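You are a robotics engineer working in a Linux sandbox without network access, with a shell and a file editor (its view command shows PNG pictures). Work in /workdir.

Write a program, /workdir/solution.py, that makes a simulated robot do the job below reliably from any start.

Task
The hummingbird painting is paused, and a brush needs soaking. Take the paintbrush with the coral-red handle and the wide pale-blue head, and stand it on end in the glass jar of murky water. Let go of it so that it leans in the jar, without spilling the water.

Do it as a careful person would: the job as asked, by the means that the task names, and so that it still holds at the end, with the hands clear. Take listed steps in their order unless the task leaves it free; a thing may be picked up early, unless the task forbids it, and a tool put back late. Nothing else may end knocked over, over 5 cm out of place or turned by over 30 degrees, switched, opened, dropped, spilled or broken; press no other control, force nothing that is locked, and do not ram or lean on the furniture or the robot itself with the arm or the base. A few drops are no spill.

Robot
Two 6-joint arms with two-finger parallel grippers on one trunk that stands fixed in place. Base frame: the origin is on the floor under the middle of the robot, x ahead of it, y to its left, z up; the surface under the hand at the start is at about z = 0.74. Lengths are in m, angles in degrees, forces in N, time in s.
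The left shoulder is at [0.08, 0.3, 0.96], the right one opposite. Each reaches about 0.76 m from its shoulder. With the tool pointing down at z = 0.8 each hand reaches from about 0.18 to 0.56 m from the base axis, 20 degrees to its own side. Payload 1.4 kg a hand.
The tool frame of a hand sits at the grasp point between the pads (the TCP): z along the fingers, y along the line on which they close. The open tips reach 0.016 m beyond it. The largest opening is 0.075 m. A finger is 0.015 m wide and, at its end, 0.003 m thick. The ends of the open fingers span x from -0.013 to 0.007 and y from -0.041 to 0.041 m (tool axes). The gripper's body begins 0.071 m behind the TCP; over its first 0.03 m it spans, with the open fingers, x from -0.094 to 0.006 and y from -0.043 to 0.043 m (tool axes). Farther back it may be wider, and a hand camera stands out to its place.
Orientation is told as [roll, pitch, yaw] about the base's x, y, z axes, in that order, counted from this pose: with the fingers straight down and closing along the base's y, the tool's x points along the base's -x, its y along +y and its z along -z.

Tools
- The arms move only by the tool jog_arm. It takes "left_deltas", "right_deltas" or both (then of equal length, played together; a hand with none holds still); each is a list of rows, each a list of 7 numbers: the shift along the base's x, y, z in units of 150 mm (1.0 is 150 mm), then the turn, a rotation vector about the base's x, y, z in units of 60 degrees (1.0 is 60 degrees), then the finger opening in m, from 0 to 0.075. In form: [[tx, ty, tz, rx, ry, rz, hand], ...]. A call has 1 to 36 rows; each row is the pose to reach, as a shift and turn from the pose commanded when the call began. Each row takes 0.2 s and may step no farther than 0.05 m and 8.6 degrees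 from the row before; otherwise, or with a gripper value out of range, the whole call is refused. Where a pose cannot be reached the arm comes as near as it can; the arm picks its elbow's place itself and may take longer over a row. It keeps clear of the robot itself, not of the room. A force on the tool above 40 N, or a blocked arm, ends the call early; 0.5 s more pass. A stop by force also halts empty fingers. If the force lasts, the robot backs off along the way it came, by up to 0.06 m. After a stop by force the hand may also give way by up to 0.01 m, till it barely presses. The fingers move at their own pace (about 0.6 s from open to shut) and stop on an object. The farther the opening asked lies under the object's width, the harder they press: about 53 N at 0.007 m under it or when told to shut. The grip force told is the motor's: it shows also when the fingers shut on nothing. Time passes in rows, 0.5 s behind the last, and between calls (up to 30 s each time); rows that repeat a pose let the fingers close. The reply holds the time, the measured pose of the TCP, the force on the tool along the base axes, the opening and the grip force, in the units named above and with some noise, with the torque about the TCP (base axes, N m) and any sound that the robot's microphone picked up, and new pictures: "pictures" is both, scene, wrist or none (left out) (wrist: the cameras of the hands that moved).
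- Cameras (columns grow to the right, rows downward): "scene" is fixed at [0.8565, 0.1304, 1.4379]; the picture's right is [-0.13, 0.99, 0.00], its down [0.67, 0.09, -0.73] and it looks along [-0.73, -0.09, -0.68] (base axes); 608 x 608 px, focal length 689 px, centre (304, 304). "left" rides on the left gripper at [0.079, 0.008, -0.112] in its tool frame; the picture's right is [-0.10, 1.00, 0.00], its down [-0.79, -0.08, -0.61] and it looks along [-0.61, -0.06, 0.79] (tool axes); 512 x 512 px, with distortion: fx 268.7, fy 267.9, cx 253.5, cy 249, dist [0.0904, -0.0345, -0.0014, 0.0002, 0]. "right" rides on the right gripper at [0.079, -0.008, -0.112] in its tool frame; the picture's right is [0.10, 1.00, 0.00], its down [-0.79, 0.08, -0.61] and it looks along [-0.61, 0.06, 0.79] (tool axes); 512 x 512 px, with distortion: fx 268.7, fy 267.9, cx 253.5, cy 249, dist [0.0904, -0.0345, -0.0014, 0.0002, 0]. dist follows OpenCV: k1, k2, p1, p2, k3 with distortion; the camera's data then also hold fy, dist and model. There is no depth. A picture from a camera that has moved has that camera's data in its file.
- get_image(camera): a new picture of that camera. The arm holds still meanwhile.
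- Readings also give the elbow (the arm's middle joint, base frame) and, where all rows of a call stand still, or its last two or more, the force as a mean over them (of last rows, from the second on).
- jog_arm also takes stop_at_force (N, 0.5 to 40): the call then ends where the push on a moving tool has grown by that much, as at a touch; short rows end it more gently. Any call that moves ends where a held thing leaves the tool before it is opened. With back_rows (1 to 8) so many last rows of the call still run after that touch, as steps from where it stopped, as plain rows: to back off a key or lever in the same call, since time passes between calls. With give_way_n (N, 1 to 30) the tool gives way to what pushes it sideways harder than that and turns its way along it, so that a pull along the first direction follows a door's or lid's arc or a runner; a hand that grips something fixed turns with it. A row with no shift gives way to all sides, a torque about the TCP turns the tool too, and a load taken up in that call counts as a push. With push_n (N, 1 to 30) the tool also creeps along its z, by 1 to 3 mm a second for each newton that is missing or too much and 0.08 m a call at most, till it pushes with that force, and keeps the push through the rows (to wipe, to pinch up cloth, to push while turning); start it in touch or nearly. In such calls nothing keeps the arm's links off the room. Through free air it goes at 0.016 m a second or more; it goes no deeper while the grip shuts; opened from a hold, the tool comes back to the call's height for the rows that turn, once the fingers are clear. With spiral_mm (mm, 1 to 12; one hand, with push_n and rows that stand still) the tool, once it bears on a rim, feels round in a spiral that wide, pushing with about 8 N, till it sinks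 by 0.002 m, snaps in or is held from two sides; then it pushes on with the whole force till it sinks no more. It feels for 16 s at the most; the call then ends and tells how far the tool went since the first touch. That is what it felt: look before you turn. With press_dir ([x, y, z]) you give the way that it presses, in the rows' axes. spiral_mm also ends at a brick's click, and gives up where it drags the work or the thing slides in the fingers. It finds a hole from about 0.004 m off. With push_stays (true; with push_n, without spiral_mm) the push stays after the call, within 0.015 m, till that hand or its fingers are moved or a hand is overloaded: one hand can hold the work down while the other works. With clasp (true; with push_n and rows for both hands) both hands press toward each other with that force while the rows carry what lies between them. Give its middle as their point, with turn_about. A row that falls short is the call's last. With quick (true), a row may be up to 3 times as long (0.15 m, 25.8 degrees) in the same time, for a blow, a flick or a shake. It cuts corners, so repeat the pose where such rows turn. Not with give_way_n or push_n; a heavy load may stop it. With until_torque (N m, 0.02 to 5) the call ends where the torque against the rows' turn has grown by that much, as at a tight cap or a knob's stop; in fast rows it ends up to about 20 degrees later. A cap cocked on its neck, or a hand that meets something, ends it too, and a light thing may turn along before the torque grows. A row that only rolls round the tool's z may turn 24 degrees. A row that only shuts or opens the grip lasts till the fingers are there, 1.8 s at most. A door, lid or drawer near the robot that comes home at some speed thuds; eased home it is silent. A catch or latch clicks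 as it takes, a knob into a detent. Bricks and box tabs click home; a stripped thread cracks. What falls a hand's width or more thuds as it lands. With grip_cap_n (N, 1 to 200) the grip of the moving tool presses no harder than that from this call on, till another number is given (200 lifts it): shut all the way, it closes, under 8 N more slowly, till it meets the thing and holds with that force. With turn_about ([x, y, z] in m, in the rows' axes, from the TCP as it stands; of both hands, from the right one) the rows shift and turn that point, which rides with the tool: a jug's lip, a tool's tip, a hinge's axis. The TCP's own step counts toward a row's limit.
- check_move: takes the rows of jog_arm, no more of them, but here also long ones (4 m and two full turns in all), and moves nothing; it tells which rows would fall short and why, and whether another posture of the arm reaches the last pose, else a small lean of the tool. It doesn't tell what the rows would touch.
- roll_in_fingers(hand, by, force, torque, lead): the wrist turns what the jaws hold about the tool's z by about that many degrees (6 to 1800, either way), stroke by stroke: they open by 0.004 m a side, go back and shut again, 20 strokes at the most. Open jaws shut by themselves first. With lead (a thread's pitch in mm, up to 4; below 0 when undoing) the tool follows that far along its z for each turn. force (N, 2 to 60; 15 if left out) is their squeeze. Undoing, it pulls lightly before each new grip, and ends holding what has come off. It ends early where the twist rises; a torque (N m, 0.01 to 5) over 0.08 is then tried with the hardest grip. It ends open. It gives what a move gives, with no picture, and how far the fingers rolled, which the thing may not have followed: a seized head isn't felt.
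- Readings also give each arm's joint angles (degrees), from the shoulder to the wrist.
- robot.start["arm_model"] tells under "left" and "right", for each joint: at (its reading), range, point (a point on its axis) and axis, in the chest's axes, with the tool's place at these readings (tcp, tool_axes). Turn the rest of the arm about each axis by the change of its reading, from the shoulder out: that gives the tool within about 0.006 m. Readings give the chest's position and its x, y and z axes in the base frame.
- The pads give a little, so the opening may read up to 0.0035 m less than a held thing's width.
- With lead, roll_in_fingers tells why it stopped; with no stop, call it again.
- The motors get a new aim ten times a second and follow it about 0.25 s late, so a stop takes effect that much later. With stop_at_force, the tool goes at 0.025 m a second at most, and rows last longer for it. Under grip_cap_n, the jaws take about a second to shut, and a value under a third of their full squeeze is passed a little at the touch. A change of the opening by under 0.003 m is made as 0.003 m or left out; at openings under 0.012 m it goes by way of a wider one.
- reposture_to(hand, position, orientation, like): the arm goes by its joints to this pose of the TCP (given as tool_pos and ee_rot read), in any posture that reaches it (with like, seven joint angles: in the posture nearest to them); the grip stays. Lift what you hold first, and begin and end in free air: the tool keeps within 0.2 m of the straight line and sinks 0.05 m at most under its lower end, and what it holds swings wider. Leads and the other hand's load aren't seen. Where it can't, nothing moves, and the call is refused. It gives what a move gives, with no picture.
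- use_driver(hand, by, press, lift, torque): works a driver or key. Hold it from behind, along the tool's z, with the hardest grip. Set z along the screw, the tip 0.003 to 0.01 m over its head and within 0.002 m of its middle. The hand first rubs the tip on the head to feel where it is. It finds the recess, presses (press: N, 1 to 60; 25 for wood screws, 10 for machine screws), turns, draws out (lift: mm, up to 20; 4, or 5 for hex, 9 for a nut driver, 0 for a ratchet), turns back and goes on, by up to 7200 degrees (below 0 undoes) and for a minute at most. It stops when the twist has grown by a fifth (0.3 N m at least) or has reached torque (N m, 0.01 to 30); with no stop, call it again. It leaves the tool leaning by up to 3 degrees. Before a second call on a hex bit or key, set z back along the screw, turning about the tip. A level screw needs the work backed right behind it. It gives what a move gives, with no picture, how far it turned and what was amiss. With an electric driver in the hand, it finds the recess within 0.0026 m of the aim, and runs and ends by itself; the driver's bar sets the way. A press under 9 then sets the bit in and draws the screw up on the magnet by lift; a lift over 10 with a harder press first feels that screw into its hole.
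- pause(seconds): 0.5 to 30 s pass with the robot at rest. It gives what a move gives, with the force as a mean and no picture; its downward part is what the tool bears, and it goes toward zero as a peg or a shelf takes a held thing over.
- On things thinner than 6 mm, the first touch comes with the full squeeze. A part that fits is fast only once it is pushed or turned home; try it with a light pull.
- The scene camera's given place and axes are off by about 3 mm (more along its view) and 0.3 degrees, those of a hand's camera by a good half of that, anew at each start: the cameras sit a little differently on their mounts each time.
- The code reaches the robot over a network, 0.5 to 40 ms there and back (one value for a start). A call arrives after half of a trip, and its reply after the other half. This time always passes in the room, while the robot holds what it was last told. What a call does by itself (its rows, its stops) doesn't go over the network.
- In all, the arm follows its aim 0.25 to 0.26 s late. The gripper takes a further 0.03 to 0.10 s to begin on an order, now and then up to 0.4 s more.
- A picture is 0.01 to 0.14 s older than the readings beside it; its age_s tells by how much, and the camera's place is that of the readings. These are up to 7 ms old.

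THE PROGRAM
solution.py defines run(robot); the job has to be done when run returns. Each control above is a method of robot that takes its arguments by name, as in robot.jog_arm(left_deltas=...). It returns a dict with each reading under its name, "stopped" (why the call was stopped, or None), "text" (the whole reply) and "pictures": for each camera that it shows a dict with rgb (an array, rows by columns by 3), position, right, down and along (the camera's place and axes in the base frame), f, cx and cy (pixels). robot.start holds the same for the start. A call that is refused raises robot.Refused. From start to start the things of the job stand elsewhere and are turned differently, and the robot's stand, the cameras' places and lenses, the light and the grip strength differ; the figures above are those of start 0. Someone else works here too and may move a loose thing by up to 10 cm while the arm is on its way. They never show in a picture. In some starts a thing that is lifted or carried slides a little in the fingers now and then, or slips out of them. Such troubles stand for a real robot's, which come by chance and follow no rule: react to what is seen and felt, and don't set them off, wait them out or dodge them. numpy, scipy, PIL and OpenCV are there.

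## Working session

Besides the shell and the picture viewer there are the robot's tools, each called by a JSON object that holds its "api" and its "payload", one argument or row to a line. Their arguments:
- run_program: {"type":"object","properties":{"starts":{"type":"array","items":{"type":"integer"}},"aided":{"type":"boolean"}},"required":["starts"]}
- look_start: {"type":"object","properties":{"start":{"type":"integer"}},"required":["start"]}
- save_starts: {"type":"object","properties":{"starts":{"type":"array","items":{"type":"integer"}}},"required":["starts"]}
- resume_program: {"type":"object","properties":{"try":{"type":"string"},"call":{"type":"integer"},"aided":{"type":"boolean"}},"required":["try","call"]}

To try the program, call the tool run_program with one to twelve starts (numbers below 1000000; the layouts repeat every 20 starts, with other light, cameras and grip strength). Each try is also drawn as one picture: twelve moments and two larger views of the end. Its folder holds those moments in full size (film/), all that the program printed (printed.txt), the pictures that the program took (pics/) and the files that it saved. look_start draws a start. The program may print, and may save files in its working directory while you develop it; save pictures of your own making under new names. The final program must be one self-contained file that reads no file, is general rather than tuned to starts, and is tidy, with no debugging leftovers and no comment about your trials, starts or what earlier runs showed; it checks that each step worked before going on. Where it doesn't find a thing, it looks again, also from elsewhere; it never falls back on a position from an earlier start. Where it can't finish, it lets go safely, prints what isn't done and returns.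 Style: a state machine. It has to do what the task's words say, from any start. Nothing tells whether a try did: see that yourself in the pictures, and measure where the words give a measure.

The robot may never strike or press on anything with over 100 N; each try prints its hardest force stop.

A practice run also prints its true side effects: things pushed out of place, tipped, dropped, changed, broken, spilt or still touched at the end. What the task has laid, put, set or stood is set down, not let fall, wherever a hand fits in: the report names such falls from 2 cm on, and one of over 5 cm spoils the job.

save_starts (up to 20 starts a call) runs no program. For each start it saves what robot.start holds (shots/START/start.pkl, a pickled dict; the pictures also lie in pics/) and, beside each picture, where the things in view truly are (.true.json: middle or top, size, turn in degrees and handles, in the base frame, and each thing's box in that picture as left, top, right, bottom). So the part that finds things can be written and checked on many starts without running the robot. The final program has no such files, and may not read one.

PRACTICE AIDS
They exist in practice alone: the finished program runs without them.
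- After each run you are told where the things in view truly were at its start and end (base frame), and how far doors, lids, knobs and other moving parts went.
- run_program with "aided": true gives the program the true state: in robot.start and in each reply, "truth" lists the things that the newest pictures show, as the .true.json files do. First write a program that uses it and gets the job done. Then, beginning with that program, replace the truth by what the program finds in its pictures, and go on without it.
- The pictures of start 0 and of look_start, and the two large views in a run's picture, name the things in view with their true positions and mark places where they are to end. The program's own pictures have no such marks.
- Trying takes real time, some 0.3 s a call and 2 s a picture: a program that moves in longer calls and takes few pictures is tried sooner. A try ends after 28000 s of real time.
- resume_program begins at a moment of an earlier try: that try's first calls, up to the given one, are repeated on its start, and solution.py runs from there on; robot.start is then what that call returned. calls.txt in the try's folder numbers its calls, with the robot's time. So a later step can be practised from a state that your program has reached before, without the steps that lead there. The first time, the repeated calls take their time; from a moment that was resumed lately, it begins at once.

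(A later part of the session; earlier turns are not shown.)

```bash
cd /workdir && cat dev/p1_see.py
```

```text
# ---------------------------------------------------------------- perception

# Edges measured in a picture: the places on a model that they belong to, their
# pixels, and the picture direction in which each one pins the model down.
Marks = namedtuple("Marks", "places pixels directions")
Sighting = namedtuple("Sighting", "view thing score marks")
PLAIN_RIM, FAINT_RIM = 0.72, 0.5  # scores


class View:
    """One picture, with its camera and, for a hand's camera, the hand's state."""

    def __init__(self, name, picture, tool=None, opening=None):
        self.name, self.tool, self.rgb = name, tool, picture["rgb"]
        self.position = np.array(picture["position"])
        self.axes = np.array([picture[key] for key in ("right", "down", "along")])
        self.focal = np.array([picture["f"], picture.get("fy", picture["f"])])
        self.centre = np.array([picture["cx"], picture["cy"]])
        self.distortion = picture.get("dist", np.zeros(5))
        smooth = cv2.GaussianBlur(self.rgb.astype(np.float32), (0, 0), 0.7)
        red, green, blue = cv2.split(np.log(smooth + 15))
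        # Log colour ratios ignore brightness; wood and grey are both near zero in coral.
        self.coral = red - green - 0.6 * (green - blue)
        self.bluish = blue - red
        self.glassy = 1.5 * (green + blue) - 2 * red
        self.open = np.ones(red.shape, np.float32)
        if tool is not None:
            self._mask_gripper(opening)

    def _mask_gripper(self, opening):
        finger = np.array([[0.002, 0, 0.017], [0.002, 0.004, 0.017], [0.008, 0, -0.06],
                           [0.008, 0.03, -0.06], [-0.06, 0, -0.06], [-0.06, 0.03, -0.06]])
        body = np.array(list(product((-0.094, 0.008), (-0.052, 0.052), (-0.062, -0.125))))
        for part in [(finger + Y * opening / 2) * (1, side, 1) for side in (1, -1)] + [body]:
            outline = self.project(self.tool.to_base(part)).astype(np.int32)
            cv2.fillConvexPoly(self.open, cv2.convexHull(outline), 0)

    def blur_at(self, point):
        """Roughly how far (m) a thing seen at point may be from there."""
        return np.linalg.norm(point - self.position) * (0.008 if self.tool is None else 0.07)

    def project(self, points):
        seen = (points - self.position) @ self.axes.T
        flat = seen[..., :2] / np.maximum(seen[..., 2:], 1e-4)
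        k1, k2, _, _, k3 = self.distortion
        r2 = np.minimum((flat ** 2).sum(axis=-1, keepdims=True), 2.0)
        return flat * (1 + r2 * (k1 + r2 * (k2 + r2 * k3))) * self.focal + self.centre

    def sample(self, channel, points):
        """The channel at a grid of points, and where these are in open view."""
        pixels = np.clip(self.project(points), -1e4, 1e4).astype(np.float32)
        values = cv2.remap(channel, pixels, None, cv2.INTER_LINEAR, borderMode=cv2.BORDER_REPLICATE)
        return values, cv2.remap(self.open, pixels, None, cv2.INTER_NEAREST) > 0


def plane_grid(origin, first, second, reach, cell):
    a, b = (np.arange(-round(r / cell), round(r / cell) + 1) * cell for r in reach)
    return origin + a[:, None, None] * first + b[None, :, None] * second


def disc(width):
    return cv2.getStructuringElement(cv2.MORPH_ELLIPSE, (int(width) | 1,) * 2)


def ridges(image, width, full):
    """From 0 to 1, how much things narrower than width stand out."""
    return np.clip(cv2.morphologyEx(image, cv2.MORPH_TOPHAT, disc(width)) / full, 0, 1)


def mean_at_offsets(features, offsets):
    """For each cell, the mean of the features, each taken at its offset from the cell."""
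    total = np.zeros_like(features[0])
    rows, columns = total.shape
    for feature, (i, j) in zip(features, np.round(offsets).astype(int)):
        total[max(-i, 0):rows - max(i, 0), max(-j, 0):columns - max(j, 0)] += \
            feature[max(i, 0):rows + min(i, 0), max(j, 0):columns + min(j, 0)]
    return total / len(offsets)


def strongest(scores, window):
    index = np.unravel_index(np.argmax(np.where(window, scores, -np.inf)), scores.shape)
    return scores[index], index


def peak_centre(profile, coordinates):
    """The middle of the profile's highest hump."""
    humps, _ = ndimage.label(profile >= 0.5 * profile.max())
    weights = (profile - 0.49 * profile.max()) * (humps == humps[np.argmax(profile)])
    return weights @ coordinates / weights.sum()


def search_brush(view, guess, across, reach, swing):
    """Look for the brush in the plane through guess that holds across.

    Its ferrule may lie within reach (along, across) of the guess's, and it may
    be turned by up to swing degrees.
    """
    cell, origin = 0.002, guess.at(FERRULE_END)
    grid = plane_grid(origin, guess.axis, across, np.add(reach, BRUSH_LENGTH - FERRULE_END), cell)
    window = (np.abs((grid - origin) @ np.array([guess.axis, across]).T) <= reach).all(axis=-1)
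    (coral, visible), (bluish, _) = view.sample(view.coral, grid), view.sample(view.bluish, grid)
    coral, blue = ridges(coral, 9, 0.3) * visible, bluish.clip(-1.5, 0.5) * visible
    gold = 0.25 * (ridges(-bluish, 11, 0.4) * visible - blue) - 0.6 * coral
    parts = ((coral, np.linspace(FERRULE_END + 0.002, BRUSH_LENGTH - 0.004, 26)),
             (0.12 * coral, BRUSH_LENGTH - np.array([0.008, 0.016])),
             (-0.12 * coral, BRUSH_LENGTH + np.array([0.006, 0.014])),
             (gold, np.linspace(HEAD_END + 0.004, FERRULE_END - 0.003, 8)),
             (0.25 * blue, np.linspace(0.005, HEAD_END - 0.005, 3)))
    matches = []
    for angle in np.radians(np.arange(-swing, swing + 1, 2.5)):
        way = np.array([np.cos(angle), np.sin(angle)])
        scores = sum(mean_at_offsets([feature] * len(places), np.outer(places - FERRULE_END, way) / cell)
                     for feature, places in parts)
        matches.append((*strongest(scores, window), way @ [guess.axis, across]))
    score, index, axis = max(matches, key=lambda match: match[0])
    brush = Brush(grid[index] - FERRULE_END * axis, axis)
    across = np.cross(np.cross(guess.axis, across), axis)
    marks = measure_brush(view, brush, across) if score > 0.3 else None
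    return marks and Sighting(view, brush, score, marks)


def shows_head(view, brush, across):
    """Whether the colour steps from blue to gold where head and ferrule meet, and not so beside them."""
    places, offsets = np.array([0.006, 0.01, 0.014, 0.024, 0.032, 0.04]), np.array([-0.014, 0, 0.014])
    bluish, visible = view.sample(view.bluish, brush.at(places)[:, None] + offsets[:, None] * across)
    left, step, right = bluish[:3].mean(axis=0) - bluish[3:].mean(axis=0)
    return visible[:, 1].all() and step - max(0, (left + right) / 2) > 0.55


def measure_brush(view, brush, across):
    """Mark the handle's centre line and the ends of handle and ferrule."""
    places, offsets = np.arange(-0.02, 0.215, 0.001), np.arange(-0.011, 0.0111, 0.0005)
    grid = brush.at(places)[:, None] + offsets[:, None] * across
    coral, visible = view.sample(view.coral, grid)
    flanks = np.maximum(coral[:, :4].mean(axis=1), coral[:, -4:].mean(axis=1))
    contrast, visible = coral - flanks[:, None], visible[:, 18:-18].all(axis=1)
    centres = []
    for start in np.arange(FERRULE_END + 0.004, BRUSH_LENGTH - 0.01, 0.008):
        rows = (places >= start) & (places < start + 0.008)
        if visible[rows].all() and contrast[rows].mean(axis=0).max() > 0.15:
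            centres.append((start + 0.004, peak_centre(contrast[rows].mean(axis=0), offsets)))
    if len(centres) < 4:
        return None
    line = np.polyfit(*np.transpose(centres), 1)
    core = np.abs(offsets - np.polyval(line, places)[:, None]) <= 0.001
    if not core.any(axis=1).all():
        return None

    def along_core(values):
        return (values * core).sum(axis=1) / core.sum(axis=1)

    def pixel(place, offset):
        return view.project(brush.at(place) + offset * across)

    tangent = unit(pixel(0.12, np.polyval(line, 0.12)) - pixel(0.07, np.polyval(line, 0.07)))
    marks = [(place, pixel(place, offset), tangent[::-1] * (1, -1)) for place, offset in centres]
    ends = [(FERRULE_END, along_core(coral), 0.2, 0.012, 2), (BRUSH_LENGTH, -along_core(contrast), 0.12, 0.02, 2)]
    if shows_head(view, brush, across):
        ends.append((HEAD_END, -along_core(view.sample(view.bluish, grid)[0]), 0.3, 0.012, 0.5))
    for place, profile, least, slack, weight in ends:
        rise = 7.5 * ndimage.gaussian_filter1d(profile, 3, order=1)
        rise *= np.abs(places - place) < slack
        if rise.max() > least and ndimage.binary_erosion(visible, iterations=4)[np.argmax(rise)]:
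            found = peak_centre(rise, places)
            marks.append((place, pixel(found, np.polyval(line, found)), weight * tangent))
    return Marks(*map(np.array, zip(*marks)))


def search_jar(view, guess, reach):
    """Look for the jar's rim within reach (x, y) of guess, at the rim's height.

    The threads below the rim blur one of its edges, so the edge that faces away
    from the camera is used: the inner one in front, the outer one behind.
    """
    cell, origin = 0.0015, level(guess) + RIM_Z * UP
    grid = plane_grid(origin, X, Y, np.add(reach, 0.05), cell)
    glassy, visible = view.sample(view.glassy, grid)
    visible = ndimage.binary_erosion(visible, iterations=2)
    slopes = np.stack([ndimage.gaussian_filter(glassy, 1, order) for order in ((1, 0), (0, 1))], -1)
    away = unit(level(grid - view.position))[..., :2].astype(np.float32)
    azimuths = np.linspace(0, 2 * np.pi, 48, endpoint=False)
    spokes = heading(azimuths)
    edges = [np.clip(-(slopes @ spoke) * np.sign(away @ spoke) / 0.12, -0.3, 1) * visible
             for spoke in spokes[:, :2].astype(np.float32)]
    window = (np.abs(grid - origin)[..., :2] <= reach).all(axis=-1)
    # A hand's camera is not quite where it is read to be, which scales and squashes the ring.
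    factors = (1.0,) if view.tool is None else (0.88, 0.94, 1.0, 1.06, 1.12)
    sight, matches = unit(level(origin - view.position)), []
    for size, stretch in product(factors, factors):
        ring = size * RIM_RADIUS * (spokes + (stretch - 1) * np.outer(spokes @ sight, sight))
        matches.append((*strongest(mean_at_offsets(edges, ring[:, :2] / cell), window), ring))
    score, index, ring = max(matches, key=lambda match: match[0])
    sight = unit(level(grid[index] - view.position))
    centre = grid[index] - RIM_WIDTH / 2 * sight
    marks = measure_rim(view, centre, ring, azimuths, np.sign(spokes @ sight))
    return marks and Sighting(view, centre, score, marks)


def measure_rim(view, centre, ring, azimuths, sides):
    offsets = np.arange(-0.007, 0.0071, 0.0004)
    outwards = unit(ring) * sides[:, None]
    spots = centre + ring[:, None] + (offsets[:, None] + RIM_WIDTH / 2) * outwards[:, None]
    glassy, visible = view.sample(view.glassy, spots)
    falls = -ndimage.gaussian_filter1d(glassy, 1.5, order=1) * np.exp(-(offsets / 0.004) ** 2)
    outline = view.project(centre + ring)
    normals = unit(np.roll(outline, 1, axis=0) - np.roll(outline, -1, axis=0))[:, ::-1] * (1, -1)
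    pixels = view.project(centre + ring + outwards * np.array(
        [[peak_centre(fall, offsets) if fall.max() > 0 else 0] for fall in falls]))
    good = visible.all(axis=1) & (falls.max(axis=1) > 0.015)
    return Marks(azimuths[good], pixels[good], normals[good]) if good.sum() >= 20 else None


def misfit(sighting, points, hand_error=np.zeros(6)):
    """Pixel distances between marks and model points.

    hand_error holds the shift and turn by which the camera's hand is truly off.
    """
    view, marks = sighting.view, sighting.marks
    if view.tool is not None:
        pivot = view.tool.position
        points = pivot + (points - pivot - hand_error[:3]) @ turn(hand_error[3:])
    return ((view.project(points) - marks.pixels) * marks.directions).sum(axis=1)


def solve(residuals, spreads):
    """Robustly fit parameters that are expected to lie within spreads of zero."""
    def cost(scaled):
        errors = residuals(scaled * spreads)
        return np.r_[errors / (1 + (errors / 1.5) ** 2) ** 0.25, scaled]

    return least_squares(cost, np.zeros(len(spreads)), max_nfev=40).x * spreads


def fit_lying_brush(sighting):
    """The brush on the table, in the frame that the sighting's camera is read in."""
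    seen, middle = sighting.thing, BRUSH_LENGTH / 2

    def model(p):
        axis = unit(seen.axis + p[3] * np.cross(UP, seen.axis) + p[4] * UP)
        return Brush(seen.at(middle) + p[:3] - middle * axis, axis)

    height, slope = (0.001, 0.005) if sighting.view.tool is None else (0.007, 0.07)
    return model(solve(lambda p: misfit(sighting, model(p).at(sighting.marks.places)),
                       np.array([0.03, 0.03, height, 0.2, slope])))


def rim_points(jar, sighting):
    return jar + RIM_RADIUS * heading(sighting.marks.places)


def fit_jar(sighting):
    """The centre of the jar's rim."""
    def residuals(p):
        return misfit(sighting, rim_points(sighting.thing + (p[0], p[1], 0), sighting), p[2:])

    p = solve(residuals, np.r_[0.05, 0.05, HAND_ERROR])
    return sighting.thing + (p[0], p[1], 0)


def find_lying_brush(view):
    """The brush anywhere on the table, or None. Its head must show, to tell the two ends apart."""
    anywhere = Brush(WORK_CENTRE + LYING_Z * UP - FERRULE_END * X, X)
    sighting = search_brush(view, anywhere, Y, WORK_REACH, 180)
    if sighting and sighting.score > 1.1 and HEAD_END in sighting.marks.places:
        return fit_lying_brush(sighting)
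    return None


def track_lying_brush(view, near):
    """The brush close to where it is expected on the table, or None."""
    sighting = search_brush(view, near, unit(np.cross(UP, near.axis)), (0.05, 0.05), 25)
    return fit_lying_brush(sighting) if sighting and sighting.score > 0.6 else None


def find_jar(view):
    sighting = search_jar(view, WORK_CENTRE, WORK_REACH)
    return fit_jar(sighting) if sighting and sighting.score > PLAIN_RIM else None


def sharpest(estimates):
    """Of (view, thing) pairs, the thing from the camera that places things best, or None."""
    return min(estimates, key=lambda pair: pair[0].blur_at(WORK_CENTRE + TABLE_Z * UP), default=(0, None))[1]


def sight_held_brush(view, guess, sunk):
    """The brush near guess, unless it is seen end-on. Its first sunk metres are in the jar, and unreliable."""
    across = np.cross(guess.axis, unit(guess.at(BRUSH_LENGTH / 2) - view.position))
    foreshortening = np.linalg.norm(across)
    if foreshortening < 0.25:
        return None
    sighting = search_brush(view, guess, unit(across), (0.04 * max(1, 0.6 / foreshortening), 0.04), 30)
    if not sighting or sighting.score < 0.8:
        return None
    clear = sighting.marks.places > sunk + 0.01
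    return sighting._replace(marks=Marks(*(column[clear] for column in sighting.marks)))


def find_moved_jar(views, jar):
    """The jar's new place, if the first view that shows it plainly has it well away from jar."""
    for view in views:
        rim = search_jar(view, jar, (0.14, 0.14))
        if rim and rim.score > PLAIN_RIM:
            seen = fit_jar(rim)
            return seen if np.linalg.norm(seen - jar) > 0.015 + 1.2 * view.blur_at(jar) else None
    return None


def sight_rims(views, jar):
    """The jar's rim in each view that shows it, if only faintly, where it is expected."""
    rims = [search_jar(view, jar, [0.012 + 2 * view.blur_at(jar)] * 2) for view in views]
    return [rim for rim in rims if rim and rim.score > FAINT_RIM]


def fit_held_brush(handles, rims, hand, pose, held, last_errors):
    """Fit the held brush and the jar to all cameras at once, along with each hand's true pose.

    held is the brush in the tool frame and last_errors the hands' errors, as last
    known. Returns the brush, the jar, and both of these anew.
    """
    guess = held.carried_by(pose)

    def unpack(p):
        axis = turn(p[3:6]) @ guess.axis
        brush = Brush(guess.at(GRIP_PLACE) + p[:3] - GRIP_PLACE * axis, axis)
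        errors = {"left": p[8:14], "right": p[14:20], "scene": np.zeros(6)}
        in_hand = brush.seen_from(pose.corrected(errors[hand]))
        return brush, rims[0].thing + (p[6], p[7], 0), in_hand, errors

    def residuals(p):
        brush, jar, in_hand, errors = unpack(p)
        return np.concatenate(
            [misfit(seen, brush.at(seen.marks.places), errors[seen.view.name]) for seen in handles]
            + [0.5 * misfit(seen, rim_points(jar, seen), errors[seen.view.name]) for seen in rims]
            + [(errors[name] - last) / HAND_DRIFT for name, last in last_errors.items()]
            + [grip_misfit(in_hand, held)])

    return unpack(solve(residuals, np.r_[[0.05] * 3, [0.5] * 3, 0.05, 0.05, HAND_ERROR, HAND_ERROR]))


def grip_misfit(brush, held):
    """How far a brush in the tool frame is from lying between the pads as it did."""
    place = brush.place_of(PINCH)
    return np.r_[(brush.at(place) - PINCH) / (0.003, 0.002, 0.003),
                 (brush.axis - held.axis) / (0.08, 0.05, 0.08),
                 (place - held.place_of(PINCH)) / 0.01]


def stands_in_jar(views, jar):
    """Whether two cameras agree on a handle that leans from the jar's floor out over its rim."""
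    azimuth, skew = np.radians(np.meshgrid(np.arange(0, 360, 3), np.arange(-60, 61, 10))).reshape(2, -1)
    tips = (JAR_FLOOR_Z - RIM_Z) * UP - RIM_RADIUS * heading(azimuth + skew)
    leans = Brush(tips, unit(0.8 * RIM_RADIUS * heading(azimuth) - tips))
    handles, votes = leans.at(np.linspace(0.1, 0.175, 16)), np.zeros(len(tips))
    for view, centre, _, _ in sight_rims(views, jar):
        pixels_per_m = view.focal[0] / np.linalg.norm(jar - view.position)
        coral = cv2.dilate(ridges(view.coral, 0.02 * pixels_per_m, 0.3),
                           disc((0.004 + 0.3 * view.blur_at(jar)) * pixels_per_m))
        seen = np.multiply(*view.sample(coral, centre + handles))
        votes += np.minimum(seen[:8].mean(axis=0), seen[8:].mean(axis=0)) > 0.6
    return votes.max() >= 2


def possible_things(view):
    """Where the picture shows more than the wooden floor and dark metal."""
    hue, saturation, value = cv2.split(cv2.cvtColor(
        cv2.GaussianBlur(view.rgb, (0, 0), 1).astype(np.float32), cv2.COLOR_RGB2HSV))
    wood = (hue > 8) & (hue < 42) & (saturation > 0.33)
    dark = value < 0.65 * np.median(value[wood]) if wood.any() else wood
    return ndimage.binary_opening(~(wood | dark), np.ones((5, 5)))
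```

```bash
cd /workdir && cat dev/p2_arm.py dev/p3_plan.py
```

```text
# ---------------------------------------------------------------------- arms

def other(hand):
    return HANDS[1 - HANDS.index(hand)]


class Trouble(Exception):
    """A motion was stopped or could not be made."""


class Arm:
    """Closed-form kinematics and a ball model of one arm.

    Joint vectors are (azimuth, shoulder, elbow, wrist pitch, wrist swing, roll)
    in radians. All methods take arrays of poses or joint vectors as well.
    """

    SHOULDER_OUT, UPPER_ARM, FOREARM, WRIST_LINK = 0.02, 0.264, 0.2523, 0.074
    ELBOW_BEND = np.radians(13.77)
    WRIST_TO_TCP = np.array([0.044, 0.0, 0.1663])
    LIMITS = np.radians([148, 88, 175, 88, 88, 118])
    # x, y, z and radius in the tool frame, with the fingers about 0.03 m apart.
    HAND_BALLS = np.array(
        [[x, side * y, z, radius] for side in (1, -1) for x, y, z, radius in (
            (-0.004, 0.016, 0.000, 0.010), (-0.010, 0.020, -0.025, 0.016),
            (-0.018, 0.024, -0.052, 0.020), (-0.015, 0.024, -0.082, 0.023),
            (-0.045, 0.024, -0.082, 0.023), (-0.074, 0.024, -0.085, 0.023))]
        + [[-0.044, 0, -0.13, 0.04], [0.03, 0, -0.135, 0.015], [0.079, 0, -0.112, 0.018]])
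    CAMERA_BALL = [len(HAND_BALLS) - 1]
    RADII = np.r_[HAND_BALLS[:, 3], 0.042, 0.036, 0.045, 0.04, 0.04, 0.04, 0.05]

    def __init__(self, name, start):
        points = np.add(start["arm_model"][name]["point"], start["chest position"])
        self.name, self.side = name, np.sign(points[0, 1])
        self.base = level(points[0]) + points[1, 2] * UP

    def joints(self, pose):
        """The joint vector for a pose, and its margin to the limits in degrees (or 4 mm of reach)."""
        wrist = pose.position + pose.axes @ -self.WRIST_TO_TCP - self.base
        azimuth = np.arctan2(wrist[..., 1], wrist[..., 0])
        out, y, z = heading(azimuth), pose.axes[..., 1], pose.axes[..., 2]
        swing = np.arcsin(np.clip(np.cross(out, z)[..., 2], -1, 1))
        dip = np.arctan2((z * out).sum(-1), z[..., 2]) % (2 * np.pi)
        unrolled = self._unrolled(out, dip, swing)
        roll = np.arctan2(-(y * unrolled[..., 0]).sum(-1), (y * unrolled[..., 1]).sum(-1))
        far = (wrist * out).sum(-1) - self.SHOULDER_OUT - self.WRIST_LINK * np.sin(dip)
        high = wrist[..., 2] - self.WRIST_LINK * np.cos(dip)
        span, a, b = np.hypot(far, high), self.UPPER_ARM, self.FOREARM
        bend = np.arccos(np.clip((span ** 2 - a ** 2 - b ** 2) / (2 * a * b), -1, 1))
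        shoulder = np.arctan2(far, high) - np.arctan2(b * np.sin(bend), a + b * np.cos(bend))
        elbow = bend + self.ELBOW_BEND
        joints = np.stack([azimuth, shoulder, elbow, dip - shoulder - elbow, swing, roll], axis=-1)
        margin = np.degrees(self.LIMITS - np.abs(joints)).min(axis=-1)
        return joints, np.minimum(margin, 250 * (a + b - span))

    def pose(self, joints):
        return self._chain(joints)[0]

    def balls(self, joints):
        """Centres of the balls that cover hand, wrist and forearm."""
        pose, elbow, pitch, wrist, out, dip = self._chain(joints)
        hand = pose.position[..., None, :] + self.HAND_BALLS[:, :3] @ np.swapaxes(pose.axes, -1, -2)
        motor = wrist + 0.06 * self._link(out, dip - np.pi / 2)
        arm = [wrist, motor] + [pitch + share * (elbow - pitch) for share in np.linspace(0, 1, 5)]
        return np.concatenate([hand, np.stack(arm, axis=-2)], axis=-2)

    def _chain(self, joints):
        azimuth, shoulder, bend, tilt, swing, roll = np.moveaxis(joints, -1, 0)
        out, dip = heading(azimuth), shoulder + bend + tilt
        elbow = self.base + self.SHOULDER_OUT * out + self.UPPER_ARM * self._link(out, shoulder)
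        pitch = elbow + self.FOREARM * self._link(out, shoulder + bend - self.ELBOW_BEND)
        wrist = pitch + self.WRIST_LINK * self._link(out, dip)
        rolled = np.stack([heading(roll), heading(roll + np.pi / 2), 0 * out + UP], axis=-1)
        axes = self._unrolled(out, dip, swing) @ rolled
        return Pose(wrist + axes @ self.WRIST_TO_TCP, axes), elbow, pitch, wrist, out, dip

    @staticmethod
    def _link(out, from_upright):
        return np.sin(from_upright)[..., None] * out + np.cos(from_upright)[..., None] * UP

    def _unrolled(self, out, dip, swing):
        link, normal = self._link(out, dip), np.cross(UP, out)
        cos, sin = np.cos(swing)[..., None], np.sin(swing)[..., None]
        y, z = cos * normal - sin * link, cos * link + sin * normal
        return np.stack([np.cross(y, z), y, z], axis=-1)


class Rig:
    """The robot's controls and its newest readings."""

    def __init__(self, robot):
        self.robot, self.reading = robot, robot.start
        self.arms = {hand: Arm(hand, robot.start) for hand in HANDS}
        self.openings = dict.fromkeys(HANDS, WIDE_OPEN)

    def pose(self, hand):
        angles = Rotation.from_euler("xyz", self.reading[f"{hand}_ee_rot"], degrees=True)
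        return Pose(np.array(self.reading[f"{hand}_tool_pos"]), angles.as_matrix() * (-1, 1, -1))

    def width(self, hand):
        return self.reading[f"{hand}_gripper_width"]

    def holds_handle(self, hand):
        return 0.001 < self.width(hand) < 0.009

    def balls(self, hand):
        arm = self.arms[hand]
        return arm.balls(arm.joints(self.pose(hand))[0])

    def look(self, camera):
        picture = self.robot.get_image(camera=camera)["pictures"][camera]
        if camera == "scene":
            return View(camera, picture)
        return View(camera, picture, self.pose(camera), self.width(camera))

    def follow(self, hand, path, step=0.03):
        """Go through the poses of path, in rows no longer than step."""
        if self.arms[hand].joints(path[-1])[1] < 1:
            raise Trouble(f"a pose was out of the {hand} arm's reach")
        poses = [self.pose(hand)]
        for goal in path:
            start = poses[-1]
            shift, spin = goal.position - start.position, turn_between(start.axes, goal.axes)
            count = int(max(np.linalg.norm(shift) / step, np.degrees(np.linalg.norm(spin)) / 7.5)) + 1
            poses += [Pose(start.position + share * shift, turn(share * spin) @ start.axes)
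                      for share in np.arange(1, count + 1) / count]
        for first in range(0, len(poses) - 1, 22):
            origin = poses[first]
            self._jog(hand, [(pose.position - origin.position, turn_between(origin.axes, pose.axes))
                             for pose in poses[first + 1:first + 23]])
        if np.linalg.norm(self.pose(hand).position - path[-1].position) > 0.035:
            raise Trouble(f"the {hand} hand fell short of its goal")

    def shift(self, hand, shift):
        self.follow(hand, [self.pose(hand).shifted(shift)], step=0.015)

    def settle(self, hand, goal):
        """Go to goal slowly, then make up for what the joints' friction has left undone."""
        for _ in range(3):
            self.follow(hand, [goal], step=0.01)
            if np.linalg.norm(self.pose(hand).position - goal.position) < 0.003:
                break

    def touch_down(self, hand):
        """Sink in small steps until the table stops the fingertips, then take the pressure off."""
        step, heights = 0.002, [self.pose(hand).position[2]]
        while heights[-1] > TABLE_Z - 0.005 and step * len(heights) < heights[0] - heights[-1] + 0.02:
            self.shift(hand, -step * UP)
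            heights.append(self.pose(hand).position[2])
            if len(heights) > 3 and heights[-3] - heights[-1] < 0.7 * step and heights[-1] < TABLE_Z + 0.032:
                self.shift(hand, 1.5 * step * UP)
                return
        raise Trouble("the table was not felt where it should be")

    def grip(self, hand, opening):
        self.openings[hand] = opening
        self._jog(hand, [(np.zeros(3), np.zeros(3))])

    def _jog(self, hand, steps):
        rows = [[*(shift / 0.15).tolist(), *(np.degrees(spin) / 60).tolist(), self.openings[hand]]
                for shift, spin in steps]
        try:
            self.reading = self.robot.jog_arm(**{f"{hand}_deltas": rows})
        except self.robot.Refused as refusal:
            raise Trouble(f"a move was refused: {refusal}") from refusal
        if self.reading["stopped"]:
            raise Trouble(f"a move was stopped: {self.reading['stopped']}")


# ------------------------------------------------------------------ planning

# tilt leans the fingers towards the brush's head; side is +1 if the head lies
# on the camera's side of the hand and -1 if it lies on the other.
Grasp = namedtuple("Grasp", "hand place tilt side")
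# spot is where to lay the brush down for a second grasp, or None to go straight to the jar.
Plan = namedtuple("Plan", "room brush grasp spot")


def holding_pose(held, brush, facing=-UP):
    """The tool pose that puts held (in the tool frame) at brush, the fingers pointing most nearly along facing."""
    def frame(axis, towards):
        across = unit(towards - (towards * axis).sum(-1, keepdims=True) * axis)
        return np.stack([axis, across, np.cross(axis, across)], axis=-1)

    axes = frame(brush.axis, facing) @ frame(held.axis, UP).T
    return Pose(brush.tip - axes @ held.tip, axes)


def in_fingers(grasp):
    """The brush in the tool frame."""
    axis = -grasp.side * np.cos(np.radians(grasp.tilt)) * X - np.sin(np.radians(grasp.tilt)) * UP
    return Brush(PINCH - grasp.place * axis, axis)


def pivoted(held, degrees):
    place = held.place_of(PINCH)
    axis = turn(np.copysign(np.radians(degrees), held.axis[0] * (place - BALANCE_PLACE)) * Y) @ held.axis
    return Brush(held.at(place) - place * axis, axis)


def grasp_pose(grasp, brush):
    return holding_pose(in_fingers(grasp), brush)


def flattened(brush):
    axis = unit(level(brush.axis))
    return Brush(brush.at(GRIP_PLACE) - GRIP_PLACE * axis, axis)


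def aimed_pose(position, azimuth, tilt):
    """The tool pose whose fingers swing up from straight down by tilt, towards azimuth (degrees)."""
    return Pose(np.array(position),
                Rotation.from_euler("yz", (180 - tilt, azimuth), degrees=True).as_matrix())


def brush_in_jar(arm, jar, stage):
    """The brush at a stage of WAY_IN, and the way it leans: away from the arm."""
    offset, height, lean = WAY_IN[stage]
    away = unit(level(jar - arm.base))
    axis = np.cos(np.radians(lean)) * UP + np.sin(np.radians(lean)) * away
    return Brush(level(jar) + offset * away + height * UP, axis), away


class Clutter:
    """The space over the table that no picture has shown to be empty."""

    CELL, CORNER, SHAPE = 0.015, np.array([0.11, -0.6, TABLE_Z + 0.015]), (48, 81, 14)
    LAYERS = 8  # the things on the table are no taller than this many cells

    def __init__(self):
        self.cells = self.CORNER + self.CELL * np.moveaxis(np.indices(self.SHAPE), 0, -1)
        self.empty = np.zeros(self.SHAPE, bool)
        self.empty[:, :, self.LAYERS:] = True
        self.empty[self.cells[..., 0] < SHELF[1, 0] + 0.04] = True

    def carve(self, view, robot_balls):
        hidden = possible_things(view).astype(np.uint8)
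        for centre, radius in robot_balls:
            depth = (centre - view.position) @ view.axes[2]
            if depth > radius:
                cv2.circle(hidden, view.project(centre).astype(int), int(radius / depth * view.focal[0]), 1, -1)
        error = view.focal[0] * (0.016 if view.tool is None else 0.09)
        gap = cv2.distanceTransform(1 - hidden, cv2.DIST_L2, 3)
        gaps, visible = view.sample(gap, self.cells.reshape(self.SHAPE[0], -1, 3))
        self.empty |= ((gaps > error) & visible).reshape(self.SHAPE)

    def distance_field(self, jar):
        """Distance to the nearest cell that may hold a standing thing other than the jar."""
        filled = ~self.empty
        if jar is not None:
            filled &= np.linalg.norm(level(self.cells - jar), axis=-1) > 0.075
        # A thing stands on the table: most cells under it must be in doubt too, and then all of them count.
        filled &= np.cumsum(filled, axis=2) >= 0.5 * np.arange(1, self.SHAPE[2] + 1)
        filled = np.maximum.accumulate(filled[..., ::-1], axis=2)[..., ::-1]
        return ndimage.distance_transform_edt(~filled, sampling=self.CELL)


class Planner:
    """Chooses grasps and paths by their room: the spare distance (m) to obstacles and joint limits."""

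    ENOUGH, TOO_TIGHT = 0.02, -0.015

    def __init__(self, rig, jar, clutter):
        self.rig, self.jar, self.field = rig, jar, clutter.distance_field(jar)

    def gaps(self, centres, radii):
        """Spare distance from balls to the jar, the robot's shelf and the clutter."""
        index = np.moveaxis((centres - Clutter.CORNER) / Clutter.CELL, -1, 0)
        gaps = [ndimage.map_coordinates(self.field, index, order=1, mode="nearest"),
                np.linalg.norm(centres - np.clip(centres, *SHELF), axis=-1) - 0.015]
        if self.jar is not None:
            beside = np.linalg.norm(level(centres - self.jar), axis=-1) - JAR_RADIUS
            gaps.append(np.hypot(np.maximum(beside, 0), np.maximum(centres[..., 2] - RIM_Z, 0)) - 0.015)
        return (np.min(gaps, axis=0) - radii).min(axis=-1)

    def room(self, hand, pose, obstacles=True):
        arm = self.rig.arms[hand]
        joints, margin = arm.joints(pose)
        room = np.minimum(0.002 * (margin - 6), self.ENOUGH)
        room = np.where(margin < 2, room - 0.1, room)
        return np.minimum(room, self.gaps(arm.balls(joints), arm.RADII)) if obstacles else room

    def room_to_pick(self, grasp, brush):
        pose = grasp_pose(grasp, brush)
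        return np.min([self.room(grasp.hand, pose.shifted(share * LOOK_HEIGHT * UP))
                       for share in (0, 0.5, 1)], axis=0)

    def room_to_insert(self, grasp):
        arm, rooms = self.rig.arms[grasp.hand], []
        for held in (pivoted(in_fingers(grasp), degrees) for degrees in PIVOTS[:2]):
            poses = [holding_pose(held, *brush_in_jar(arm, self.jar, stage)) for stage in range(len(WAY_IN))]
            camera = arm.balls(arm.joints(poses[-1])[0])[arm.CAMERA_BALL]
            rooms += [self.room(grasp.hand, pose, obstacles=pose is poses[0]) for pose in poses]
            rooms.append(self.gaps(camera, arm.RADII[arm.CAMERA_BALL]))
        return min(rooms)

    def plan(self, brush, failures, moves):
        """The best plan for the lying brush.

        A grasp is trusted less for each of its failures. The more moves the brush
        has already had, the less room is asked for before going straight to the jar.
        """
        def room_to_pick(grasp):
            return self.room_to_pick(grasp, brush) - 0.012 * failures[grasp]

        direct = [Plan(min(room, room_to_pick(grasp)), brush, grasp, None)
                  for grasp, room in self.final_grasps.items()]
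        best = max(direct, key=lambda plan: (plan.room >= 0, plan.room - 0.0005 * plan.grasp.tilt))
        if best.room >= max(-0.005 * moves, self.TOO_TIGHT):
            return best
        options = [(best.room - 0.015, best)]
        for choice in product(HANDS, (0.06, 0.085, 0.1, GRIP_PLACE, 0.14, 0.16), (0, 12, -12, 25, -25), (1, -1)):
            grasp = Grasp(*choice)
            if (to_pick := room_to_pick(grasp)) > best.room:
                awkwardness = 0.0003 * abs(grasp.tilt) + 0.15 * abs(grasp.place - BALANCE_PLACE)
                merit, plan = self.plan_to_lay_down(grasp, brush, to_pick)
                options.append((merit - awkwardness, plan))
        return max(options, key=lambda option: option[0])[1]

    def plan_to_lay_down(self, grasp, brush, to_pick=ENOUGH):
        """The merit and plan of the best way to move the brush, with this grasp, to where a final one reaches it."""
        spots, room = self.spots
        to_lay = np.minimum(room, self.room_to_pick(grasp, spots))
        effort = (0.03 * np.linalg.norm(spots.at(0.09) - brush.at(0.09), axis=-1)
                  - 0.002 * spots.axis @ brush.axis)
        merit = np.minimum(to_pick, to_lay) + 0.3 * (to_pick + to_lay) - effort
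        i = np.argmax(merit)
        return merit[i], Plan(min(to_pick, to_lay[i]), brush, grasp, Brush(spots.tip[i], spots.axis[i]))

    @cached_property
    def final_grasps(self):
        """The grasps that can stand the brush in the jar, and their room there.

        As no plan changes how tight it is at the jar, the best of them counts as roomy if it will do at all.
        """
        grasps = [Grasp(hand, GRIP_PLACE, tilt, 1) for tilt in (0, 8) for hand in HANDS]
        rooms = np.array([self.room_to_insert(grasp) for grasp in grasps])
        return dict(zip(grasps, rooms + (self.ENOUGH - rooms.max() if rooms.max() > self.TOO_TIGHT else 0)))

    @cached_property
    def spots(self):
        """The roomiest ways to lay the brush down, well inside the table's front edge, and their room."""
        x, y, azimuth = np.reshape(np.meshgrid(np.arange(0.36, 0.49, 0.03), np.arange(-0.15, 0.16, 0.03),
                                               np.radians(np.arange(0, 360, 15))), (3, -1))
        axis = heading(azimuth)
        spots = Brush(np.stack([x, y, 0 * x + LYING_Z], axis=-1) - BRUSH_LENGTH / 2 * axis, axis)
        points = np.swapaxes(spots.at(np.linspace(0, BRUSH_LENGTH, 9)), 0, 1)
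        to_go_on = np.max([np.minimum(self.room_to_pick(grasp, spots), to_insert)
                           for grasp, to_insert in self.final_grasps.items()], axis=0)
        room = np.min([self.gaps(points, 0.02), points[..., 0].min(axis=1) - 0.28, to_go_on - 0.008], axis=0)
        best = np.argsort(-room)[:400]
        return Brush(spots.tip[best], spots.axis[best]), room[best]

    def route(self, hand, goal, held=None):
        """A path to goal: up, across by the joints, and down, rising no more than is needed."""
        arm, start, best = self.rig.arms[hand], self.rig.pose(hand), (-np.inf, None)
        for lifts in sorted(product((0, 0.03, 0.06, 0.1, 0.14, 0.18, 0.21), repeat=2), key=sum):
            (first, last), margins = zip(*(arm.joints(pose.shifted(lift * UP))
                                           for pose, lift in zip((start, goal), lifts)))
            if any(lift > 0 and margin < 3 for lift, margin in zip(lifts, margins)):
                continue
            joints = np.linspace(first, last, 3 + int(np.abs(last - first).sum() / 0.13))
            poses = [Pose(*pose) for pose in zip(*arm.pose(joints))]
            centres, radii = arm.balls(joints), arm.RADII
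            if held:
                load = np.vstack([pivoted(held, degrees).at(np.linspace(0, BRUSH_LENGTH, 9)) for degrees in PIVOTS])
                centres = np.concatenate([centres, [pose.to_base(load) for pose in poses]], axis=1)
                radii = np.r_[radii, [0.008] * len(load)]
            room = min(self.gaps(centres, radii).min(), self.gap_to_other_arm(hand, centres, radii),
                       (centres[..., 2] - radii).min() - TABLE_Z - 0.015)
            if room > best[0] + 0.002:
                best = room, poses + [goal]
            if room > 0.01:
                break
        return best[1]

    def gap_to_other_arm(self, hand, centres, radii):
        others = self.rig.balls(other(hand))
        distances = np.linalg.norm(centres[..., None, :] - others, axis=-1)
        return (distances - radii[:, None] - Arm.RADII).min() - 0.025

    def watch_pose(self, holder, angle):
        """Where the free hand's camera sees brush and jar, about angle degrees round from the holder."""
        hand, options = other(holder), []
        arm, away = self.rig.arms[hand], unit(level(self.jar - self.rig.arms[holder].base))
        for apart, distance in product(range(45, 100, 5), (0.18, 0.21)):
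            azimuth = np.arctan2(away[1], away[0]) - arm.side * np.radians(apart)
            position = self.jar + 0.03 * away + distance * (1.17 * UP - heading(azimuth))
            pose = aimed_pose(position, np.degrees(azimuth), 44)
            room = min(self.room(hand, pose),
                       self.gap_to_other_arm(hand, arm.balls(arm.joints(pose)[0]), arm.RADII))
            options.append((min(room, 0.005) - 1e-4 * abs(apart - angle) - 0.05 * distance, pose))
        return max(options, key=lambda option: option[0])[1]
```

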